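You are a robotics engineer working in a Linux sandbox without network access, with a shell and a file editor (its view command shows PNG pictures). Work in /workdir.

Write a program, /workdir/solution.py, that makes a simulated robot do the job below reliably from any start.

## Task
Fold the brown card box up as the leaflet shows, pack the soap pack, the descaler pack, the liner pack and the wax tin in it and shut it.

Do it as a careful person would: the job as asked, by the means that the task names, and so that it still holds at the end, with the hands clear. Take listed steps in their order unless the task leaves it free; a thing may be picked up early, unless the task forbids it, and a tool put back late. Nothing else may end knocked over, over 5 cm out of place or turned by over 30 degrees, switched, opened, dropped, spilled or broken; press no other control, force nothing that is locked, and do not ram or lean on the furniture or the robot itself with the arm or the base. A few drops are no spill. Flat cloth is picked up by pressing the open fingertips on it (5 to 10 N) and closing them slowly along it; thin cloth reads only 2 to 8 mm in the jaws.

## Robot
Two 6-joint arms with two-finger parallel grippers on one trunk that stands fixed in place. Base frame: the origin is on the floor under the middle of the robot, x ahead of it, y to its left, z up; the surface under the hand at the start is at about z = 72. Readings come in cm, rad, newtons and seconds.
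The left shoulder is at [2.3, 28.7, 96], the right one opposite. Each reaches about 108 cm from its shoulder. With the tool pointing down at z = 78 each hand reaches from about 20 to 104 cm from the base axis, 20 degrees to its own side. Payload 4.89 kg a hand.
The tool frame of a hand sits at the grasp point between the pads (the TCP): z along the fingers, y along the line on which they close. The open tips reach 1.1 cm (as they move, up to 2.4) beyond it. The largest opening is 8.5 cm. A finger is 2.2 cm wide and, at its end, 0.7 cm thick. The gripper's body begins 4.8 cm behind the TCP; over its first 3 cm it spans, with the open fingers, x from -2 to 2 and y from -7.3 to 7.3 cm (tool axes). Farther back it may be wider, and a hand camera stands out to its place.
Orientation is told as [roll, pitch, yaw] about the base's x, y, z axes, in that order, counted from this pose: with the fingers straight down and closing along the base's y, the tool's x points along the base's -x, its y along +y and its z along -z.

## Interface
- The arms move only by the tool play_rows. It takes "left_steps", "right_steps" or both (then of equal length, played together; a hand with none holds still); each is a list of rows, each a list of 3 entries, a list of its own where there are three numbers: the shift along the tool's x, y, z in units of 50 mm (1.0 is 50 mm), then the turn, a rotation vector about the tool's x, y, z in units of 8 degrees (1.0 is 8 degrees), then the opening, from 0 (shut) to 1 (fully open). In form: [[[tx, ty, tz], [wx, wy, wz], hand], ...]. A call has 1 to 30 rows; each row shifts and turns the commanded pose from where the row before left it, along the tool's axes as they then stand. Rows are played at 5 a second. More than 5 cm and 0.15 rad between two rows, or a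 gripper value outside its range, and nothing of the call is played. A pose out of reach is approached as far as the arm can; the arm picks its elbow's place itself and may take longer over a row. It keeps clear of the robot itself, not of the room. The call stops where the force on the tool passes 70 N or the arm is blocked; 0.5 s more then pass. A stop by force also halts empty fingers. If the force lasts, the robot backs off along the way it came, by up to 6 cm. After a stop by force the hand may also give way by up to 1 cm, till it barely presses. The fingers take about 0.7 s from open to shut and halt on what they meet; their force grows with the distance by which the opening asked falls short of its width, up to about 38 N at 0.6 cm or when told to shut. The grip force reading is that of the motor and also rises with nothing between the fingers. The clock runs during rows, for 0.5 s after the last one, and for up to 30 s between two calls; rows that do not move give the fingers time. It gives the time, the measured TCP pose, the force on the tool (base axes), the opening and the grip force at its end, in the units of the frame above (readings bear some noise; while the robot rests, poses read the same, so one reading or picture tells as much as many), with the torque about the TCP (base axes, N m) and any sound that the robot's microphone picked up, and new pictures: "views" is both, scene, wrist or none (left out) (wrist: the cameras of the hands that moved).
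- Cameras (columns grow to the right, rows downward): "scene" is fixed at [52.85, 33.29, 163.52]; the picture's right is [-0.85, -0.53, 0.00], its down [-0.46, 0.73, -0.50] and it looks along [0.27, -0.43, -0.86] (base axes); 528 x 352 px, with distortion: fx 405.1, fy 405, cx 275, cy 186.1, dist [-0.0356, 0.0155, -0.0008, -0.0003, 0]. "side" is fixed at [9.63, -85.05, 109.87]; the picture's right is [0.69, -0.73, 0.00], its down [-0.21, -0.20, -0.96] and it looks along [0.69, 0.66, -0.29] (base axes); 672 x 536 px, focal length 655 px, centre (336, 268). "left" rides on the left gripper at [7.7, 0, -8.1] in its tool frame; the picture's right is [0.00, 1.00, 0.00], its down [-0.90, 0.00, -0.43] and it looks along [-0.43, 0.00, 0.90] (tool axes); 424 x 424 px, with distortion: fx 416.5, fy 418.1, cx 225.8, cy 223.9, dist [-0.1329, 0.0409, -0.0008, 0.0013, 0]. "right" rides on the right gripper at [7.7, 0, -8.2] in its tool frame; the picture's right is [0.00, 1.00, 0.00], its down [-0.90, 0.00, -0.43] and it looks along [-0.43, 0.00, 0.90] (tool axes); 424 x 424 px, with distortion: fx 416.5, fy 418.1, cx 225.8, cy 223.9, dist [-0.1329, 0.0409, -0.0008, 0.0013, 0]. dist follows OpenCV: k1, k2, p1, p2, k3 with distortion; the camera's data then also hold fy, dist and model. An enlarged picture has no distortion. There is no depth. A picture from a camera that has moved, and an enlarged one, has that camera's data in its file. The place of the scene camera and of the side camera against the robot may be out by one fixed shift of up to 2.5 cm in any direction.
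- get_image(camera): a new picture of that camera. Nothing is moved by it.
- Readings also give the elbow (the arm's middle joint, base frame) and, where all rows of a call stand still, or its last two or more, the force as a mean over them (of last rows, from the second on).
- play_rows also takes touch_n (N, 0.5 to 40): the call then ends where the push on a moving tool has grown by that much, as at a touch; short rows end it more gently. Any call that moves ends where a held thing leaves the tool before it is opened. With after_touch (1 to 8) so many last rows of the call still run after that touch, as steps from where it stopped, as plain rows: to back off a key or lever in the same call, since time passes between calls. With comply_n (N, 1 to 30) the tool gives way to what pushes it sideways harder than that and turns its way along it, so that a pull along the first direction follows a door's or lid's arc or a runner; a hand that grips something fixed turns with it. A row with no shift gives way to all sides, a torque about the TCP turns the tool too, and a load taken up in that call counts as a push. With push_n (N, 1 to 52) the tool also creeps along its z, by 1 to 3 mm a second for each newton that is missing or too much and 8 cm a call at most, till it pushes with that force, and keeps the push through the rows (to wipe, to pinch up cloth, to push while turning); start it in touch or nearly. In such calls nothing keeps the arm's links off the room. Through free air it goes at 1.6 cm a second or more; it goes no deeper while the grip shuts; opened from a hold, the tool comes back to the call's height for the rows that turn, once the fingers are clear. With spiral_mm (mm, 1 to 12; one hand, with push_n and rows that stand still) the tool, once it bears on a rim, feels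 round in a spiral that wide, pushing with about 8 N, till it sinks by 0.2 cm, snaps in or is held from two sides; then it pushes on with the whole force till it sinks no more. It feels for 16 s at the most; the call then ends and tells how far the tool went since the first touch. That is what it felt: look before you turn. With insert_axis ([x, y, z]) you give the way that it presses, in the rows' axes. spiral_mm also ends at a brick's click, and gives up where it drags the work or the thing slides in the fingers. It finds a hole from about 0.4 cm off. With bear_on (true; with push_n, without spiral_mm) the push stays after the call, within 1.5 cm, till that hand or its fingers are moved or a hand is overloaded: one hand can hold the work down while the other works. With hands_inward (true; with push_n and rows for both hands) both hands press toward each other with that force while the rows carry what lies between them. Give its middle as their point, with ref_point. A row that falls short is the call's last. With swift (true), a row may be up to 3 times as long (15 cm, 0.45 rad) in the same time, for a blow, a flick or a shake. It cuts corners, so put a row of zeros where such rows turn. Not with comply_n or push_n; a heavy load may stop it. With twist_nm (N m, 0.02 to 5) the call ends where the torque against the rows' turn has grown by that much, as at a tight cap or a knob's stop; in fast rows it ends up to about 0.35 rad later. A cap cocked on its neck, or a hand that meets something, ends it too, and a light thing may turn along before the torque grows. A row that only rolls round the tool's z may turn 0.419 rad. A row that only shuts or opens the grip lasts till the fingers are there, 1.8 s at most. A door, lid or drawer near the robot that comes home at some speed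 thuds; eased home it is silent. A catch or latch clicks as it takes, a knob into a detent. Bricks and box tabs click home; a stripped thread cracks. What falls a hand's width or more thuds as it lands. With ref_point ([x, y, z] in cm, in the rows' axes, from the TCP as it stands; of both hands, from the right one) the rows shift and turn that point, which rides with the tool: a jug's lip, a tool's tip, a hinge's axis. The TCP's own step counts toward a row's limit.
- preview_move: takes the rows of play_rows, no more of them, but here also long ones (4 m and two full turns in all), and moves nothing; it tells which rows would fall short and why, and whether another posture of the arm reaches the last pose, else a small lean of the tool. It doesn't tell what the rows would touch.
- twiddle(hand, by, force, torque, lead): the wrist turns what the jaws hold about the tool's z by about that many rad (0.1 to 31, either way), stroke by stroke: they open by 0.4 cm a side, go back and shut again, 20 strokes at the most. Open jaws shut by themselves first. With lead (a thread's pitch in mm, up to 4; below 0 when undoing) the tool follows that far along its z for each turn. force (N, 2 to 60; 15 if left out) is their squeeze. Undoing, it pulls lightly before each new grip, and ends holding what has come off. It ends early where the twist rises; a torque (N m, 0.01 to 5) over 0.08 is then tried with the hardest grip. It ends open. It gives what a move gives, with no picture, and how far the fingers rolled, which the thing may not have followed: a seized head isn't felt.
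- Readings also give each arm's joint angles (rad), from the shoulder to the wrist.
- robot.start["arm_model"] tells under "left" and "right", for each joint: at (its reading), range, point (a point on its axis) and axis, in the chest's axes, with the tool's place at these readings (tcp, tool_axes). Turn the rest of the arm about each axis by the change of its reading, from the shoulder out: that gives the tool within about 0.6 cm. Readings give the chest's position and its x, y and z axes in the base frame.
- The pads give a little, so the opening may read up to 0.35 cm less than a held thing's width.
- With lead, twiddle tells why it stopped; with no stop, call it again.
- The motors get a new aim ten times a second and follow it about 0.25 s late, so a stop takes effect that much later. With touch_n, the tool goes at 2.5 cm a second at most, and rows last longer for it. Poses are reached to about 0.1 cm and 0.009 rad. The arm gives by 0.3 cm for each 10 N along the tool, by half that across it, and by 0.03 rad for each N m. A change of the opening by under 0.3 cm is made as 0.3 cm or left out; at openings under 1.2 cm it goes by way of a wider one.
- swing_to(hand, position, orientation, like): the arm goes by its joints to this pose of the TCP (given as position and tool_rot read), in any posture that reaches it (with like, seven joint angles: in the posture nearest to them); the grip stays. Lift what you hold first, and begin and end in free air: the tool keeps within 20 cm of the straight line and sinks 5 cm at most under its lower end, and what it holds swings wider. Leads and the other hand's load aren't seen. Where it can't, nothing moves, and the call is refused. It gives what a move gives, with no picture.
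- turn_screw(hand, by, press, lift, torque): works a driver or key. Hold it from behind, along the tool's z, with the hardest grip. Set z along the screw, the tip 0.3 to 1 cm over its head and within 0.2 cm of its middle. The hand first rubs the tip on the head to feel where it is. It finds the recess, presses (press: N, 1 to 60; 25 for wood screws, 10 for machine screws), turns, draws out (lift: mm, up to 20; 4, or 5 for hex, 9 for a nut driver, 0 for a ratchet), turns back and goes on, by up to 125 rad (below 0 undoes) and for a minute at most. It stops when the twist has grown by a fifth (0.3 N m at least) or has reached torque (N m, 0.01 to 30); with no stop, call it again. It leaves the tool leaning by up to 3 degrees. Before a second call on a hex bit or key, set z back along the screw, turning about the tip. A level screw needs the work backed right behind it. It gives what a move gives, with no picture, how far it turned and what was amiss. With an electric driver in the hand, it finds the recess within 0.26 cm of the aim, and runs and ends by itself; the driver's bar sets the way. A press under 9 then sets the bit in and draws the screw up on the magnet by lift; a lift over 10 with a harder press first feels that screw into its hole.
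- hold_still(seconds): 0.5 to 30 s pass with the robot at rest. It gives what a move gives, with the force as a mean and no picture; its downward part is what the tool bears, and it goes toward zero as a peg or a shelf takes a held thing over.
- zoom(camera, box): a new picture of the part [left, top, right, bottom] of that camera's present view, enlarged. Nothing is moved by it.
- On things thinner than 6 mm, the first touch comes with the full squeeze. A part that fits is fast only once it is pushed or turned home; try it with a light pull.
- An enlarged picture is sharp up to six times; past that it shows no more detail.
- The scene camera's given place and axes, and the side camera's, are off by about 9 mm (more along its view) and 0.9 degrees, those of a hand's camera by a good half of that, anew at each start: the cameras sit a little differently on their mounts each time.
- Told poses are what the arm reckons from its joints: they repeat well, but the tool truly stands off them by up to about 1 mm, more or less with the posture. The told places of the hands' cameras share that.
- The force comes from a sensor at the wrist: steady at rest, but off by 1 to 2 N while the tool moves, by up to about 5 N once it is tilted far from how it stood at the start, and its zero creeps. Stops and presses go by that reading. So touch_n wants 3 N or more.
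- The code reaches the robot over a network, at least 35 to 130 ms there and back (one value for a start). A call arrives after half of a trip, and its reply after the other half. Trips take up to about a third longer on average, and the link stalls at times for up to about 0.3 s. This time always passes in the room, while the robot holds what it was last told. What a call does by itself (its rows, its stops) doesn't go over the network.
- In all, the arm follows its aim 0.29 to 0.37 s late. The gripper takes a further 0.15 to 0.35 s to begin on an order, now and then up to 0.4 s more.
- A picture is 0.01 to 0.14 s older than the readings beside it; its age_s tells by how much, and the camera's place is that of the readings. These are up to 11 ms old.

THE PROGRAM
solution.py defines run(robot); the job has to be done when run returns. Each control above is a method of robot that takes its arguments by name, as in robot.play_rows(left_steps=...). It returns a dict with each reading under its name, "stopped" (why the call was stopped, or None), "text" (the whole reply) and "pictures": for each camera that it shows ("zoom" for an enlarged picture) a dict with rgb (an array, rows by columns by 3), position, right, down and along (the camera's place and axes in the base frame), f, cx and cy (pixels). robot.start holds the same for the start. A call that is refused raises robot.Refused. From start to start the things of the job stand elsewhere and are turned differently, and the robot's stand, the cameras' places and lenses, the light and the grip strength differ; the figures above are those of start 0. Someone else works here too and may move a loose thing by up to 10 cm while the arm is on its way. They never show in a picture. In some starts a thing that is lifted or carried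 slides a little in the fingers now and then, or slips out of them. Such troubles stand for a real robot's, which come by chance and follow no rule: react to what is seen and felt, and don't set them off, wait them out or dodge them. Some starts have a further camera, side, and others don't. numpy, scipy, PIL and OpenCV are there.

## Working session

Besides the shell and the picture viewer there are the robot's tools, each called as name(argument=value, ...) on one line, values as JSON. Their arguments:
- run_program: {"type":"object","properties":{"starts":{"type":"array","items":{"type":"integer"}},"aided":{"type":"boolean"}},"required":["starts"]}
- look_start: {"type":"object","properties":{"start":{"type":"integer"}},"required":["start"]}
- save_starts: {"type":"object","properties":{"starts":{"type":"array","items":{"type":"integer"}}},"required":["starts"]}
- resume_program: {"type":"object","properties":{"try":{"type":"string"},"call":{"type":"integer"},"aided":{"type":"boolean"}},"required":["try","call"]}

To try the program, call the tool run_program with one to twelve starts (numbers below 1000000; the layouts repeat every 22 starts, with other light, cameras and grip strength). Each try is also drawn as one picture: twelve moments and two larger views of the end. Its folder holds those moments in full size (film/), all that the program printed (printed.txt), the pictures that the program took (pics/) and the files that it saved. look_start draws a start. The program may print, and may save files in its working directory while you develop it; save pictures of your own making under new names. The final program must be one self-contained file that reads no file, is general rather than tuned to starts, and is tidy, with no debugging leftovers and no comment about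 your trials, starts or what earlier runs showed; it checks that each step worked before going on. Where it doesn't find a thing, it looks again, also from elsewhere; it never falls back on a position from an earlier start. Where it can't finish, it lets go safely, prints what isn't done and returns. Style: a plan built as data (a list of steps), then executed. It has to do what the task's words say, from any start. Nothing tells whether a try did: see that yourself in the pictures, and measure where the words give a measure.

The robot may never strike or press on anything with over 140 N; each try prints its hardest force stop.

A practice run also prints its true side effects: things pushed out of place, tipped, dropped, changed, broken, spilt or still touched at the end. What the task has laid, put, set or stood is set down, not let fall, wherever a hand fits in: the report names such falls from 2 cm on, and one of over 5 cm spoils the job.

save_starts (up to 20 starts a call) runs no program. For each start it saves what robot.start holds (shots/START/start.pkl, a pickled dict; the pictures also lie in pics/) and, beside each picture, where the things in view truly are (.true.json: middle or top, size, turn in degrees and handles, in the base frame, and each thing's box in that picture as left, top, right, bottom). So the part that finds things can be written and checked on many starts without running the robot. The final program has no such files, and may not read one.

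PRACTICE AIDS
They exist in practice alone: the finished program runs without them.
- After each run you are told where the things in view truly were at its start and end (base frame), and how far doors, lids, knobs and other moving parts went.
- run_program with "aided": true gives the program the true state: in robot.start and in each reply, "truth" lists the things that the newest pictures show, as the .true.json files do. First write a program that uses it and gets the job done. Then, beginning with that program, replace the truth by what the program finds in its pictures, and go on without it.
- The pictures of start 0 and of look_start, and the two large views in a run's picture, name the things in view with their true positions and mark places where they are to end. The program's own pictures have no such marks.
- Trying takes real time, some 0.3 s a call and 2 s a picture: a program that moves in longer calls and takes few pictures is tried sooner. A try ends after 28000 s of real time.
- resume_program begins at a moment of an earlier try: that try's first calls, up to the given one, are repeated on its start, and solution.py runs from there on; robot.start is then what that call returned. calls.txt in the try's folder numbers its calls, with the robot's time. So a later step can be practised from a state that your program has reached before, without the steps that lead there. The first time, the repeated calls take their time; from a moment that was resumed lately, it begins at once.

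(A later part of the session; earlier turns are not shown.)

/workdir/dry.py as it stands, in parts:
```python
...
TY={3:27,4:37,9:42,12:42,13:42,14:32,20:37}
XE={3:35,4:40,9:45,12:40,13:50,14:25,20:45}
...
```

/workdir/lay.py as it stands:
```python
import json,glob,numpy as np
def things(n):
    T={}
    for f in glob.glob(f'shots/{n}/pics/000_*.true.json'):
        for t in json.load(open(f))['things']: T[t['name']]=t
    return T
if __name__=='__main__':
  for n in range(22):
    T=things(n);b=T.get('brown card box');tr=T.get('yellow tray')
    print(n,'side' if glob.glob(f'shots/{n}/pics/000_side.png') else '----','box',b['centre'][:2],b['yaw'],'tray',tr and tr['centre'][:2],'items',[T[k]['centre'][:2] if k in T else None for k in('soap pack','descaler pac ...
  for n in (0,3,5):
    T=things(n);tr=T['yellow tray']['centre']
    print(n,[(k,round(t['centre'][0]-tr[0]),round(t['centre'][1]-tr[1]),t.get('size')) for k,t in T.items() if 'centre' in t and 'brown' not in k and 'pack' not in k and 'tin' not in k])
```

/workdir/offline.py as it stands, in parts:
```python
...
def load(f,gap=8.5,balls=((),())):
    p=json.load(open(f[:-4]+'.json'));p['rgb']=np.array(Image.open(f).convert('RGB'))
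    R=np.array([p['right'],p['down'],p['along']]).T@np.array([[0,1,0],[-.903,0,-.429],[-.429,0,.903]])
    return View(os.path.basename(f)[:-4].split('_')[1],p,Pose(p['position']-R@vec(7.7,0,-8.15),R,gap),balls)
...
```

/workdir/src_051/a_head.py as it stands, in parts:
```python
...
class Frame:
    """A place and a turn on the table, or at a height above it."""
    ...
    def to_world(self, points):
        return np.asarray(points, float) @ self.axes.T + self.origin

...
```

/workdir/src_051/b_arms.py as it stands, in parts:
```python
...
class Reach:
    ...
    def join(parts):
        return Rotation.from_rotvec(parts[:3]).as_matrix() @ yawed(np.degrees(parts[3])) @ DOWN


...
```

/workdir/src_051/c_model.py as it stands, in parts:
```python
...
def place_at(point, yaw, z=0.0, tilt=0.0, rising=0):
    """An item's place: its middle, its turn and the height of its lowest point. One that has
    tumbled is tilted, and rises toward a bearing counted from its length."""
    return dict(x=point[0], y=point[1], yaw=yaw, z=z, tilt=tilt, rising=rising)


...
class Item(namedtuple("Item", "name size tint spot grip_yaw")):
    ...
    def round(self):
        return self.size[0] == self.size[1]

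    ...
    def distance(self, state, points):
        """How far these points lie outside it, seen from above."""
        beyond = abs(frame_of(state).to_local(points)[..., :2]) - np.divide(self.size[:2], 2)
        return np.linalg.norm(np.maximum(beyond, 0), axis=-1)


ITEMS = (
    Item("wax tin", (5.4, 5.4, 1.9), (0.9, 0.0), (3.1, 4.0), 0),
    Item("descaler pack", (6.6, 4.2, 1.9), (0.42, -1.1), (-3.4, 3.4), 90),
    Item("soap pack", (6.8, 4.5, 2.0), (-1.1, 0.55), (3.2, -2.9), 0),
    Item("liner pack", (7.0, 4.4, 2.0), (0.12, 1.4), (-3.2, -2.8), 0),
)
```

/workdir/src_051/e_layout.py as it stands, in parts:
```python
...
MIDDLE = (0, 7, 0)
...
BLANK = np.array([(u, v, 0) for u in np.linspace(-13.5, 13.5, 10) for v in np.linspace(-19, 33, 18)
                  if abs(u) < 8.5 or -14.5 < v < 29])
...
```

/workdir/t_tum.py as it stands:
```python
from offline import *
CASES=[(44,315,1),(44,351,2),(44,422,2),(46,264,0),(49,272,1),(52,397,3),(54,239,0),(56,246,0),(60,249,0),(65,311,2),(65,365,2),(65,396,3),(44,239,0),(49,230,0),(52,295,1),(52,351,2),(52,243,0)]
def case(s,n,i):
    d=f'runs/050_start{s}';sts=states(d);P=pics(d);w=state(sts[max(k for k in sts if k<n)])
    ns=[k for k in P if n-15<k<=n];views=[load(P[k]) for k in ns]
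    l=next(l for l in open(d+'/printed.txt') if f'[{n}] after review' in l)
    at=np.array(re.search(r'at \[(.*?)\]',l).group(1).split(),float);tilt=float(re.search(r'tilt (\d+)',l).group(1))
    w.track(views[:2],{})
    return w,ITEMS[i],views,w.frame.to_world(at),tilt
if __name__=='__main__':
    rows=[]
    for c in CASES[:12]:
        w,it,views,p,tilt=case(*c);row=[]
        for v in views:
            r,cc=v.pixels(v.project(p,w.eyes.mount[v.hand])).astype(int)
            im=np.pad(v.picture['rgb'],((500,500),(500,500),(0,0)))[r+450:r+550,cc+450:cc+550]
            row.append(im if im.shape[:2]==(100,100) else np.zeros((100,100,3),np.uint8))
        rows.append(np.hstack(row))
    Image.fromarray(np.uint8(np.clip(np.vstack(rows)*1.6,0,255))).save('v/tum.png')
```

```bash
cd /workdir && cat dry.py offline.py; echo ------; cat t_tum2.py; echo -----; cat t_lay.py | head -60
```

```text
"""kinematic dry run of the plan on the 22 layouts"""
import sys,time
exec(open('/workdir/offline.py').read())
import lay
TY={3:27,4:37,9:42,12:42,13:42,14:32,20:37}
XE={3:35,4:40,9:45,12:40,13:50,14:25,20:45}
class FakeRoom(Room):
    def __init__(s,xe,ty):
        g=table_grid(1.0);s.corner=g[0,0,:2];s.edge=xe;x,y=g[...,0],g[...,1]
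        ob=(x<20)|(x>xe+80)|((y>ty-11)&(x>xe+4)&(x<xe+25))|((y>ty-7)&(x>xe+4)&(x<xe+40))|((x>xe+60)&(y>ty-47)&(y<ty-3))|((y<ty-102)&(x>xe+25))|(y<-78)
        tall=(x<20)|(np.hypot(x-xe-33.4,y-ty+2.3)<2)|((x>xe+60)&(y>ty-47)&(y<ty-3))|(y<-82)|(y>58)
        e=ndimage.distance_transform_edt
        s.distance=np.array([e(~ob),e(~ob)]+[e(~tall)]*4+[x*0+50])
S={}
def move(self,ways,step=3.,carrying=False,**o):
    rows=self.rows({h:ways.get(h,[]) for h in HANDS},step);n=len(rows['left'])-1
    S['t']+=n*.22+.8
    m=min(self.reach[h].margin(rows[h]) for h in ways)
    B=[[self.reach[h].balls(q) for h,q in zip(HANDS,pair)] for pair in zip(*rows.values())]
    ap=min(room_between(*b) for b in B)
    w=W[0];low=9
    if w.layout:
        for b in B:
            for mid,r in b:
                z=mid[:,2]-r-TABLE; k=(z<22)&(mid[:,0]>w.layout.room.edge+3)
                rod=np.hypot(*(mid[:,:2]-S['rod']).T)-r-1.5
                if k.any():
                    val=np.where(k,np.where(z<6,w.layout.room.clearance(mid*(1,1,0))-r,rod),99);j=val.argmin()
                    if val[j]<low: low=val[j];S['why']=f'ball{j} at {mid[j].round()} r{r[j]} rod {S["rod"].round()}'
    import inspect
    where='/'.join(f'{f.function}' for f in inspect.stack()[1:5] if f.function not in('go','carry_out','<module>','travel'))
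    for k,v in (('m',m),('ap',ap),('room',low)):
        if v<S['lim'][k]: S['bad'].append(f'{k}={v:.1f} {where}'+(' '+S['why'] if k=='room' else ''))
    self.aim.update({h:rows[h][-1] for h in HANDS});return False
Arms.move=move;Arms.settle=lambda *a:None
Arms.force=lambda s,h:np.zeros(3)
Arms.gap=lambda s,h:.3
_req=require
def require(c,t):
    if 'no hand' in t or 'free' in t: _req(c,t)
Work.look=lambda s,*h:[]
def trk(s,v,e,calibrate=()): s.box.update(e);return True
Work.track=trk;Work.confirm=lambda *a:None
Eyes.fit_item=lambda s,i,st,*a,**k:(st,1)
Eyes.find_item=lambda s,i,v,b:W[0].places[i]
Work.holding=lambda s:True
Arms.pose_real=Arms.pose
def _pose(s,h): return s.aim[h] if hasattr(s,'zero') else s.pose_real(h)
Arms.pose=_pose
_route=Layout.route
def route(s,item,grip,a,b,ob):
    t=time.time();r=_route(s,item,grip,a,b,ob);P=np.array([(p['x'],p['y'],p['z']) for p in r]);d=np.linalg.norm(np.diff(P[:,:2],axis=0),axis=1);hi=np.maximum(P[1:,2],P[:-1,2])
    S['log'].append(f'[L{d.sum():.0f} hi{d[hi>4.5].sum():.0f} z{P[:,2].max():.1f} {time.time()-t:.0f}s]');return r
Layout.route=route
def hold(self,hand,point,axes,force,lookout=None):
    touch=self.frame.tip(point+UP*(1.1*abs(axes[2,0])+.65*abs(axes[2,1])),axes)
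    self.arms.travel({hand:raised(touch,1.2),other(hand):lookout or self.lookout(other(hand),touch)});self.arms.go(hand,touch,STILL,step=.15)
Work.hold=hold
_dn=drag_nearer
def drag_nearer(w):
    g=w.layout.drag(w.frame,w.loose);_dn(w);w.box.update(x=g.origin[0],y=g.origin[1]);S['bad'].append('drag')
def take(self,it,ch):
    r=_take(self,it,ch);g=r and self.load[1]
    S['log'].append(f'{it.name[:2]}{g.hand[0]}{np.degrees(np.arccos(-g.axes[2,2])):.0f}' if r else it.name[:2]+'X');return r
Work.take=take;Work.locate=_locate
if __name__=='__main__':
  for n in map(int,sys.argv[1:]) if sys.argv[1:] else range(22):
    TT=lay.things(n);b=TT['brown card box'];tr=TT.get('yellow tray');t0=time.time()
    xe,ty=(tr['centre'][0]-14.6,tr['centre'][1]) if tr else (TT['lift rod']['centre'][0]-33.4,TT['lift rod']['centre'][1]+2.3) if 'lift rod' in TT else (XE[n],TY[n])
    Rb.start=pickle.load(open(f'/workdir/shots/{n}/start.pkl','rb'))
    w=W[0]=Work(Rb());S.update(t=0,bad=[],log=[],lim=dict(m=.5,ap=1.5,room=.5),rod=vec(xe+33,ty-2.3))
    w.box.update(x=b['centre'][0],y=b['centre'][1],yaw=b['yaw'])
    w.places={it:place_at(TT[it.name]['centre'],TT[it.name]['yaw']) for it in ITEMS}
    w.scan();w.circle('right');w.layout=Layout(w.arms.reach,FakeRoom(xe,ty));w.home=w.layout.work_place(w.frame,w.places)
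    try:
        for st in PLAN[1:]: st.action(w,*st.arguments)
    except Trouble as e: S['bad'].append(f'TROUBLE {st.title}: {e}')
    skip=('raise_side',) if n else ()
    print(n,f'xe={xe:.0f}',w.home.origin[:2],f't={S["t"]:.0f}',' '.join(S['log']),f'cpu={time.time()-t0:.0f}',[x for x in dict.fromkeys(S['bad']) if not(x.startswith('ap') and x.split()[1] in skip)],flush=True)
import sys,glob,pickle,base64,os
src=''.join(open(f).read() for f in sorted(glob.glob('/workdir/src/*.py')))
exec(src); DEV={}; exec(open('/workdir/dev.py').read())
def log(*a): pass
class Rb: start=pickle.load(open('/workdir/shots/0/start.pkl','rb'))
def state(f):
    DEV['state']=base64.b64encode(open(f,'rb').read()); w,i=restore(Rb()); W[0]=w; return w
import json,re
from PIL import Image
def pose_of(f,gap=8.5):
    p=json.load(open(f[:-4]+'.json'))
    R=np.array([p['right'],p['down'],p['along']]).T@np.array([[0,1,0],[-.903,0,-.429],[-.429,0,.903]])
    return Pose(p['position']-R@vec(7.7,0,-8.15),R,gap)
def load(f,gap=8.5,balls=((),())):
    p=json.load(open(f[:-4]+'.json'));p['rgb']=np.array(Image.open(f).convert('RGB'))
    R=np.array([p['right'],p['down'],p['along']]).T@np.array([[0,1,0],[-.903,0,-.429],[-.429,0,.903]])
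    return View(os.path.basename(f)[:-4].split('_')[1],p,Pose(p['position']-R@vec(7.7,0,-8.15),R,gap),balls)
def pics(d):
    """call number -> picture file"""
    fs=[f for f in sorted(glob.glob(d+'/pics/*.png')) if '/000_' not in f]
    ns=[int(l.split()[0]) for l in open(d+'/log.txt') if re.match(r'\d+ image',l)]
    assert len(fs)==len(ns),(len(fs),len(ns)); return dict(zip(ns,fs))
def states(d): return {int(f.split('_')[-1][:-4]):f for f in sorted(glob.glob(d+'/state_*.pkl'),key=lambda f:int(f.split('_')[-1][:-4]))}
------
from t_tum import *
import time
def report(*a): pass
import offline; offline.report=report
rows=[]
for c in CASES:
    w,it,views,p,tilt=case(*c);t=time.time()
    pl=w.eyes.find_tumbled(it,views,w.frame)
    if not pl: print(c,None);continue
    S=it.parts(pl)[0]
    print(c,it.name[:4],'err',(S.mean(0)-p).round(1),f'tilt {pl["tilt"]:.0f}/{tilt:.0f} z={pl["z"]:.1f} yaw={pl["yaw"]:.0f} r={pl["rising"]} {time.time()-t:.1f}s',flush=True)
    row=[]
    for v in [views[k] for k in (0,1,3,5,6,8)]:
        r,cc=v.pixels(v.project(p,w.eyes.mount[v.hand])).astype(int)
        im=np.uint8(np.clip(v.picture['rgb']*1.5,0,255));px=v.pixels(v.project(S,w.eyes.mount[v.hand])).T[:,::-1]
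        cv2.polylines(im,[cv2.convexHull(np.int32(px*16))],True,(0,255,255),1,cv2.LINE_AA,4)
        im=np.pad(im,((500,500),(500,500),(0,0)))[r+450:r+550,cc+450:cc+550]
        row.append(im if im.shape[:2]==(100,100) else np.zeros((100,100,3),np.uint8))
    rows.append(np.hstack(row))
rows+=[rows[0]*0]*(len(rows)%2);h=len(rows)//2
Image.fromarray(np.hstack([np.vstack(rows[:h]),np.vstack(rows[h:])])).save('v/tum.png')
-----
from devlib import *
import lay,pickle
TY={3:27,4:37,9:42,12:42,13:42,14:32,20:37}
XE={3:35,4:40,9:45,12:40,13:50,14:25,20:45}
class FakeRoom(Room):
    def __init__(s,xe,ty):
        g=table_grid(1.0);s.corner=g[0,0,:2];s.edge=xe;x,y=g[...,0],g[...,1]
        ob=(x<20)|(x>xe+80)|((y>ty-11)&(x>xe+4)&(x<xe+25))|((y>ty-7)&(x>xe+4)&(x<xe+40))|((x>xe+60)&(y>ty-47)&(y<ty-3))|((y<ty-102)&(x>xe+25))|(y<-78)
        s.distance=ndimage.distance_transform_edt(~ob)
class Rb: start=pickle.load(open('shots/0/start.pkl','rb'))
A=Arms(Rb)
for n in map(int,sys.argv[1:]) if sys.argv[1:] else range(22):
    T=lay.things(n);b=T['brown card box'];tr=T.get('yellow tray')
    xe,ty=(tr['centre'][0]-14.6,tr['centre'][1]) if tr else (XE[n],TY[n])
    L=Layout(A.reach,FakeRoom(xe,ty));X=Frame(*b['centre'][:2],b['yaw']);t=time.time()
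    places={it:dict(x=T[it.name]['centre'][0],y=T[it.name]['centre'][1],yaw=T[it.name]['yaw']) for it in ITEMS}
    W=L.work_place(X,places);o=f'{n} xe={xe:.0f} ty={ty:.0f} {X.origin[:2]} {X.yaw} W={W.origin[:2]}'
    lifts={s:l for s in NAMED if (l:=L.lift(X,s))}
    if not lifts: X=L.drag(X,places);o+=f' DRAG {X.origin[:2]}';lifts={s:l for s in NAMED if (l:=L.lift(X,s))}
    r=L.slide(X,W,places,lifts)
    if not r: print(o,'NO SLIDE');continue
    s,sl=r;l=lifts[s];o+=f' s={s} push={l.pusher} tilt={np.degrees(np.arccos(-l.axes[2,2])):.0f} slide={sl.hand} n={len(sl.path)}'
    off=np.concatenate([f.to_world(BLANK) for f in sl.path]+[W.to_world(FINGER_ROOM),X.to_world([(s*u,v,0) for u in (14,17) for v in (-3,0,3)])])
    for it in ITEMS:
        obs=cloud(box_parts(flat(*X.origin[:2],X.yaw))+[k.parts(p)[0] for k,p in places.items() if k!=it])
        G=L.grips(it,places[it],obs)
        if not G: o+=f' [{it.name[:4]} NOGRIP]';continue
        if it.distance(places[it],off).min()<1.5 or not any(g.axes[2,2]<-.999 for c,g in G):
            for c,g in G:
                f=L.spare_spot(places[it],g,np.concatenate([off,obs]),obs)
                if f: break
            o+=f' [{it.name[:4]} {g.hand[0]}{np.degrees(np.arccos(-g.axes[2,2])):.0f} w{g.width} {f and f.origin[:2]}]'
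            if f: places[it]=dict(x=f.origin[0],y=f.origin[1],yaw=f.yaw)
    print(o,round(time.time()-t,1))
```

```bash
cd /workdir && cat dev.py; cat dry2.py; cat t_tum.py | head -60
```

```text
# ======== dev hooks
import pickle, base64, time as _time, traceback
np.set_printoptions(suppress=True, precision=2, linewidth=220)
T = {}; N = [0]; W = [None]
def short(n): return n.replace('brown card box ', '').replace('lid wing', 'wing').replace('lid flap', 'flap')
def ini(n): return ''.join(w[0] for w in n.split()) if ' ' in n else n
def log(*a):
    with open('log.txt', 'a') as f: print(*a, file=f)
def both(*a): print(*a); log(*a)
_call = Arms.call
def call(self, name, **k):
    if DEV.get('film') and name == 'play_rows' and DEV['cur'] in DEV['film']: k['views'] = 'wrist'
    N[0] += 1
    r = _call(self, name, **k)
    for t in r.get('truth') or []: T[short(t['name'])] = t
    if name == 'get_image': log(N[0], 'image', k)
    else:
        w = W[0]; X = w.frame if w and 'x' in w.box else Frame(0, 0, 0); o = f'{N[0]} t={r["time"]:.0f} {len(k.get("left_steps") or k.get("right_steps") or [])}rows'
        for h in HANDS:
            p = self.pose(h)
            if p.p[2] < TABLE + 24: o += f' |{h[0]} {X.to_local(p.p + p.R[:, 2] * tip_reach(p.gap)).round(2)} F{(self.force(h) @ X.axes).round().astype(int)} g={self.gap(h)}/{r[h + "_gripper_force"]:.0f}'
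        if r.get('truth'):
            new = {n: t['now'] for n, t in T.items() if 'now' in t}; old = DEV.get('old', {}); DEV['old'] = new
            o += ' ' + ' '.join(f'{ini(n)}={a:.0f}' for n, a in sorted(new.items()) if abs(a - old.get(n, 0)) > .9)
            b = T.get('brown card box')
            if b and w and 'x' in w.box:
                off = np.append(X.to_local(b['centre'])[:2], wrap(b['yaw'] - X.yaw)).round(1)
                if np.abs((off - DEV.get('off', 0)) * (1, 1, .2)).max() > .14: o += f' box{off}'; DEV['off'] = off
        extra = [l for l in r['text'].split('\n') if not l.startswith(('left', 'right', 'time', 'chest'))]
        log(o, extra or '')
    return r
Arms.call = call
_fit = Eyes.fit
def fit(self, shape, state, spread, *a, **k):
    s, q = _fit(self, shape, state, spread, *a, **k)
    log('   fit', getattr(getattr(shape, '__self__', None), 'name', 'box'), f'{q:.2f}', {ini(n): round(float(s[n] - state[n]), 2) for n in spread})
    return s, q
Eyes.fit = fit
def report(w, tag=''):
    b = T.get('brown card box')
    if not b or 'x' not in w.box: return
    o = f'  [{N[0]}] {tag} err=({w.box["x"] - b["centre"][0]:.2f},{w.box["y"] - b["centre"][1]:.2f},{wrap(w.box["yaw"] - b["yaw"]):.1f})'
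    seen = DEV.setdefault('seen', {})
    for n in PANELS:
        if n in T and 'now' in T[n]:
            if abs(T[n]['now'] - seen.get(n, (0, 0))[0]) > 2.5 or abs(w.box[n] - seen.get(n, (0, 0))[1]) > 5:
                seen[n] = T[n]['now'], w.box[n]; o += f' {ini(n)}={T[n]["now"]:.0f}/{w.box[n]:.0f}'
    both(o)
_track = Work.track
def track(self, *a, **k):
    r = _track(self, *a, **k); report(self, 'seen' if r else 'LOST'); return r
Work.track = track
def item_err(w, it):
    t, p = T.get(it.name), w.places.get(it)
    return t and p and f'{it.name[:4]} err={vec(p["x"] - t["centre"][0], p["y"] - t["centre"][1], 0 if it.round else wrap(p["yaw"] - t["yaw"], 0, 180)).round(1)} at {w.frame.to_local(t["centre"]).round(1)}'
_locate = Work.locate
def locate(self, it, h):
    _locate(self, it, h); both(f'  [{N[0]}] located', item_err(self, it))
Work.locate = locate
_take = Work.take
def take(self, it, choose):
    r = _take(self, it, choose); g = r and self.load[1]
    both(f'  [{N[0]}] take', item_err(self, it), g and f'{g.hand} tilt {np.degrees(np.arccos(-g.axes[2, 2])):.0f} w {g.width}'); return r
Work.take = take
def dump(w, index):
    room = w.layout and w.layout.room
    d = dict(index=index, n=N[0], box=w.box, places={i.name: p for i, p in w.places.items()}, packed=[i.name for i in w.packed], mount=w.eyes.mount, table=w.eyes.table,
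             room=room and (room.corner, room.edge, np.float16(room.distance)), home=w.home and (*w.home.origin[:2], w.home.yaw), aim={h: tuple(p) for h, p in w.arms.aim.items()},
             zero=w.arms.zero, model=DEV['model'], T=T, extra={k: v for k, v in vars(w).items() if isinstance(v, (int, float, str, bool))})
    pickle.dump(d, open(f'state_{N[0]}.pkl', 'wb'))
def restore(robot):
    d = pickle.loads(base64.b64decode(DEV['state'])); robot.start = {**robot.start, **d['model']}; DEV['model'] = d['model']
    w = Work(robot); by = {i.name: i for i in ITEMS}; T.update(d['T']); N[0] = d['n']
    w.box, w.places, w.packed = d['box'], {by[n]: {'tilt': 0, 'rising': 0, **p} for n, p in d['places'].items()}, [by[n] for n in d['packed']]
    w.eyes.mount, w.eyes.table = d['mount'], d['table']; w.arms.aim = {h: Pose(*p) for h, p in d['aim'].items()}; w.arms.zero = d['zero']
    vars(w).update(d['extra'])
    if d['room']:
        room = Room.__new__(Room); room.corner, room.edge, room.distance = d['room'][0], d['room'][1], np.float64(d['room'][2])
        w.layout, w.home = Layout(w.arms.reach, room), Frame(*d['home'])
    return w, d['index']
_carry = carry_out
def carry_out(work, step):
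    DEV['cur'] = step.title; dump(work, PLAN.index(step)); t = _time.time()
    log('==', step.title); print(f'[{N[0]}] {step.title[:28]}')
    return _carry(work, step)
_run = run
def run(robot):
    global TRIES
    TRIES = DEV.get('tries', TRIES); t0 = _time.time()
    if DEV.get('state'): w, first = restore(robot)
    else:
        DEV['model'] = {k: robot.start[k] for k in ('arm_model', 'chest position')}; w, first = Work(robot), 0
        for t in robot.start.get('truth') or []: T[short(t['name'])] = t
    W[0] = w
    if DEV.get('hook'): globals()[DEV['hook']](w); return
    for step in PLAN[first:DEV.get('until')]:
        if not carry_out(w, step): print('GAVE UP'); break
        if step.action is survey: report(w, 'survey'); both('  home', w.home.origin[:2], 'edge', w.layout.room.edge, *[item_err(w, i) for i in ITEMS])
    dump(w, PLAN.index(step) + 1); print('end', N[0], 'calls', round(_time.time() - t0), 's', 'sim', w.arms.reading['time'])
"""dry run with the real rooms of earlier runs"""
import sys
args=sys.argv[1:];sys.argv=sys.argv[:1];__name__='x'
exec(open('/workdir/dry.py').read())
_mv=Arms.move
for a in args:
    d=glob.glob(f'/workdir/runs/{a}')[0];sts=states(d);k=list(sts)[1];n=int(d.split('start')[-1]);t0=time.time()
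    Rb.start=pickle.load(open(f'/workdir/shots/{n%22}/start.pkl','rb'))
    w=state(sts[k]);TT=lay.things(n%22);tr=TT.get('yellow tray')
    xe,ty=(tr['centre'][0]-14.6,tr['centre'][1]) if tr else (TT['lift rod']['centre'][0]-33.4,TT['lift rod']['centre'][1]+2.3) if 'lift rod' in TT else (XE[n%22],TY[n%22])
    S.update(t=0,bad=[],log=[],lim=dict(m=.5,ap=1.5,room=.5),rod=vec(xe+33,ty-2.3))
    w.places={i:{**p,'z':p.get('z',0)} for i,p in w.places.items()}
    w.home=w.layout.work_place(w.frame,w.places)
    try:
        for st in PLAN[1:]: st.action(w,*st.arguments)
    except Trouble as e: S['bad'].append(f'TROUBLE {st.title}: {e}')
    print(n,f'xe={xe:.0f}/{w.layout.room.edge:.1f}',w.home.origin[:2],f't={S["t"]:.0f}',' '.join(S['log']),f'cpu={time.time()-t0:.0f}',[x for x in dict.fromkeys(S['bad']) if not(x.startswith('ap') and x.split()[1]=='raise_side')],flush=True)
from offline import *
CASES=[(44,315,1),(44,351,2),(44,422,2),(46,264,0),(49,272,1),(52,397,3),(54,239,0),(56,246,0),(60,249,0),(65,311,2),(65,365,2),(65,396,3),(44,239,0),(49,230,0),(52,295,1),(52,351,2),(52,243,0)]
def case(s,n,i):
    d=f'runs/050_start{s}';sts=states(d);P=pics(d);w=state(sts[max(k for k in sts if k<n)])
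    ns=[k for k in P if n-15<k<=n];views=[load(P[k]) for k in ns]
    l=next(l for l in open(d+'/printed.txt') if f'[{n}] after review' in l)
    at=np.array(re.search(r'at \[(.*?)\]',l).group(1).split(),float);tilt=float(re.search(r'tilt (\d+)',l).group(1))
    w.track(views[:2],{})
    return w,ITEMS[i],views,w.frame.to_world(at),tilt
if __name__=='__main__':
    rows=[]
    for c in CASES[:12]:
        w,it,views,p,tilt=case(*c);row=[]
        for v in views:
            r,cc=v.pixels(v.project(p,w.eyes.mount[v.hand])).astype(int)
            im=np.pad(v.picture['rgb'],((500,500),(500,500),(0,0)))[r+450:r+550,cc+450:cc+550]
            row.append(im if im.shape[:2]==(100,100) else np.zeros((100,100,3),np.uint8))
        rows.append(np.hstack(row))
    Image.fromarray(np.uint8(np.clip(np.vstack(rows)*1.6,0,255))).save('v/tum.png')
```

```bash
cd /workdir && cat > t_dist.py <<'E'
import sys
__name__='x';sys.argv=sys.argv[:1]
exec(open('/workdir/dry.py').read())
for n in range(22):
    TT=lay.things(n);b=TT['brown card box'];tr=TT.get('yellow tray')
    xe,ty=(tr['centre'][0]-14.6,tr['centre'][1]) if tr else (TT['lift rod']['centre'][0]-33.4,TT['lift rod']['centre'][1]+2.3) if 'lift rod' in TT else (XE[n],TY[n])
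    F=Frame(*b['centre'][:2],b['yaw']);m=F.to_world(MIDDLE)
    print(n,f'xe={xe:.0f} ty={ty:.0f} mid=({m[0]:.0f},{m[1]:.0f}) rel=({m[0]-xe:.0f},{m[1]-ty:.0f}) yaw={b["yaw"]%360:.0f}',' '.join(f'({TT[i.name]["centre"][0]-xe:.0f},{TT[i.name]["centre"][1]-ty:.0f})' for i in ITEMS), 'gap', round(min(i.distance(place_at(TT[i.name]['centre'],TT[i.name]['yaw']),F.to_world(BLANK)).min() for i in ITEMS),1), round(min(np.linalg.norm(np.subtract(TT[i.name]['centre'],TT[j.name]['centre'])) for i,j in itertools.combinations(ITEMS,2)),1), np.round(pickle.load(open(f'/workdir/shots/{n}/start.pkl','rb'))['chest position'],1))
E
python3 t_dist.py
```

```text
0 xe=40 ty=37 mid=(76,-38) rel=(36,-75) yaw=193 (51,-25) (39,-29) (55,-46) (23,-20) gap 7.3 12.8 [-0. -0. 96.]
1 xe=50 ty=47 mid=(85,-28) rel=(35,-75) yaw=165 (14,-39) (23,-45) (37,-24) (41,-37) gap 5.3 10.8 [-0. -0. 96.]
2 xe=50 ty=37 mid=(74,-18) rel=(24,-55) yaw=8 (42,-35) (31,-23) (47,-25) (47,-47) gap 3.4 11.3 [-0. -0. 96.]
3 xe=40 ty=37 mid=(71,-34) rel=(31,-71) yaw=77 (52,-47) (22,-23) (23,-41) (34,-40) gap 9.6 11.8 [-0.  0. 96.]
4 xe=40 ty=37 mid=(80,-29) rel=(40,-66) yaw=250 (40,-39) (53,-30) (27,-38) (26,-27) gap 4.1 11.6 [ 0. -0. 96.]
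5 xe=40 ty=57 mid=(73,-16) rel=(33,-73) yaw=164 (23,-39) (37,-17) (38,-36) (53,-31) gap 8.0 14.7 [ 0. -0. 96.]
6 xe=35 ty=47 mid=(78,-28) rel=(43,-75) yaw=136 (44,-25) (32,-20) (35,-31) (36,-42) gap 10.7 10.6 [ 0. -0. 96.]
7 xe=55 ty=42 mid=(77,-28) rel=(22,-70) yaw=195 (50,-60) (22,-22) (33,-31) (46,-39) gap 12.1 14.0 [-0. -0. 96.]
8 xe=50 ty=47 mid=(76,-29) rel=(26,-76) yaw=189 (49,-44) (27,-17) (37,-39) (38,-28) gap 8.9 10.9 [-0.  0. 96.]
9 xe=35 ty=52 mid=(84,-24) rel=(48,-76) yaw=257 (50,-42) (32,-14) (34,-28) (29,-45) gap 9.7 14.0 [-0. -0. 96.]
10 xe=40 ty=47 mid=(71,-25) rel=(31,-72) yaw=130 (31,-42) (24,-30) (22,-40) (42,-26) gap 6.3 8.8 [ 0. -0. 96.]
11 xe=45 ty=42 mid=(78,-23) rel=(33,-65) yaw=203 (50,-32) (23,-28) (26,-17) (40,-29) gap 7.9 10.6 [-0. -0. 96.]
12 xe=40 ty=52 mid=(78,-24) rel=(37,-76) yaw=143 (18,-38) (41,-27) (27,-43) (30,-34) gap 10.4 8.8 [-0. -0. 96.]
13 xe=50 ty=42 mid=(83,-26) rel=(33,-68) yaw=217 (52,-36) (38,-37) (42,-26) (24,-34) gap 4.8 12.0 [-0. -0. 96.]
14 xe=25 ty=32 mid=(55,-35) rel=(30,-67) yaw=72 (42,-38) (50,-44) (42,-26) (42,-48) gap 5.0 9.1 [ 0.  0. 96.]
15 xe=30 ty=42 mid=(87,-31) rel=(57,-73) yaw=221 (36,-31) (50,-22) (33,-47) (47,-37) gap 6.1 13.0 [-0.  0. 96.]
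16 xe=45 ty=42 mid=(69,-28) rel=(24,-70) yaw=139 (52,-51) (29,-27) (27,-41) (42,-34) gap 1.2 13.4 [ 0.  0. 96.]
17 xe=50 ty=27 mid=(76,-30) rel=(26,-57) yaw=86 (29,-28) (26,-37) (45,-30) (36,-30) gap 2.7 8.2 [ 0.  0. 96.]
18 xe=45 ty=42 mid=(77,-31) rel=(32,-73) yaw=146 (35,-29) (48,-27) (18,-44) (49,-43) gap 5.8 12.6 [ 0. -0. 96.]
19 xe=40 ty=27 mid=(61,-34) rel=(21,-61) yaw=89 (39,-23) (22,-36) (29,-20) (35,-38) gap 6.3 10.7 [-0. -0. 96.]
20 xe=50 ty=37 mid=(82,-32) rel=(32,-69) yaw=227 (34,-19) (51,-33) (35,-33) (21,-39) gap 4.3 13.7 [-0.  0. 96.]
21 xe=40 ty=27 mid=(55,-32) rel=(15,-59) yaw=84 (46,-46) (28,-22) (36,-35) (48,-37) gap 6.4 10.0 [-0. -0. 96.]
```

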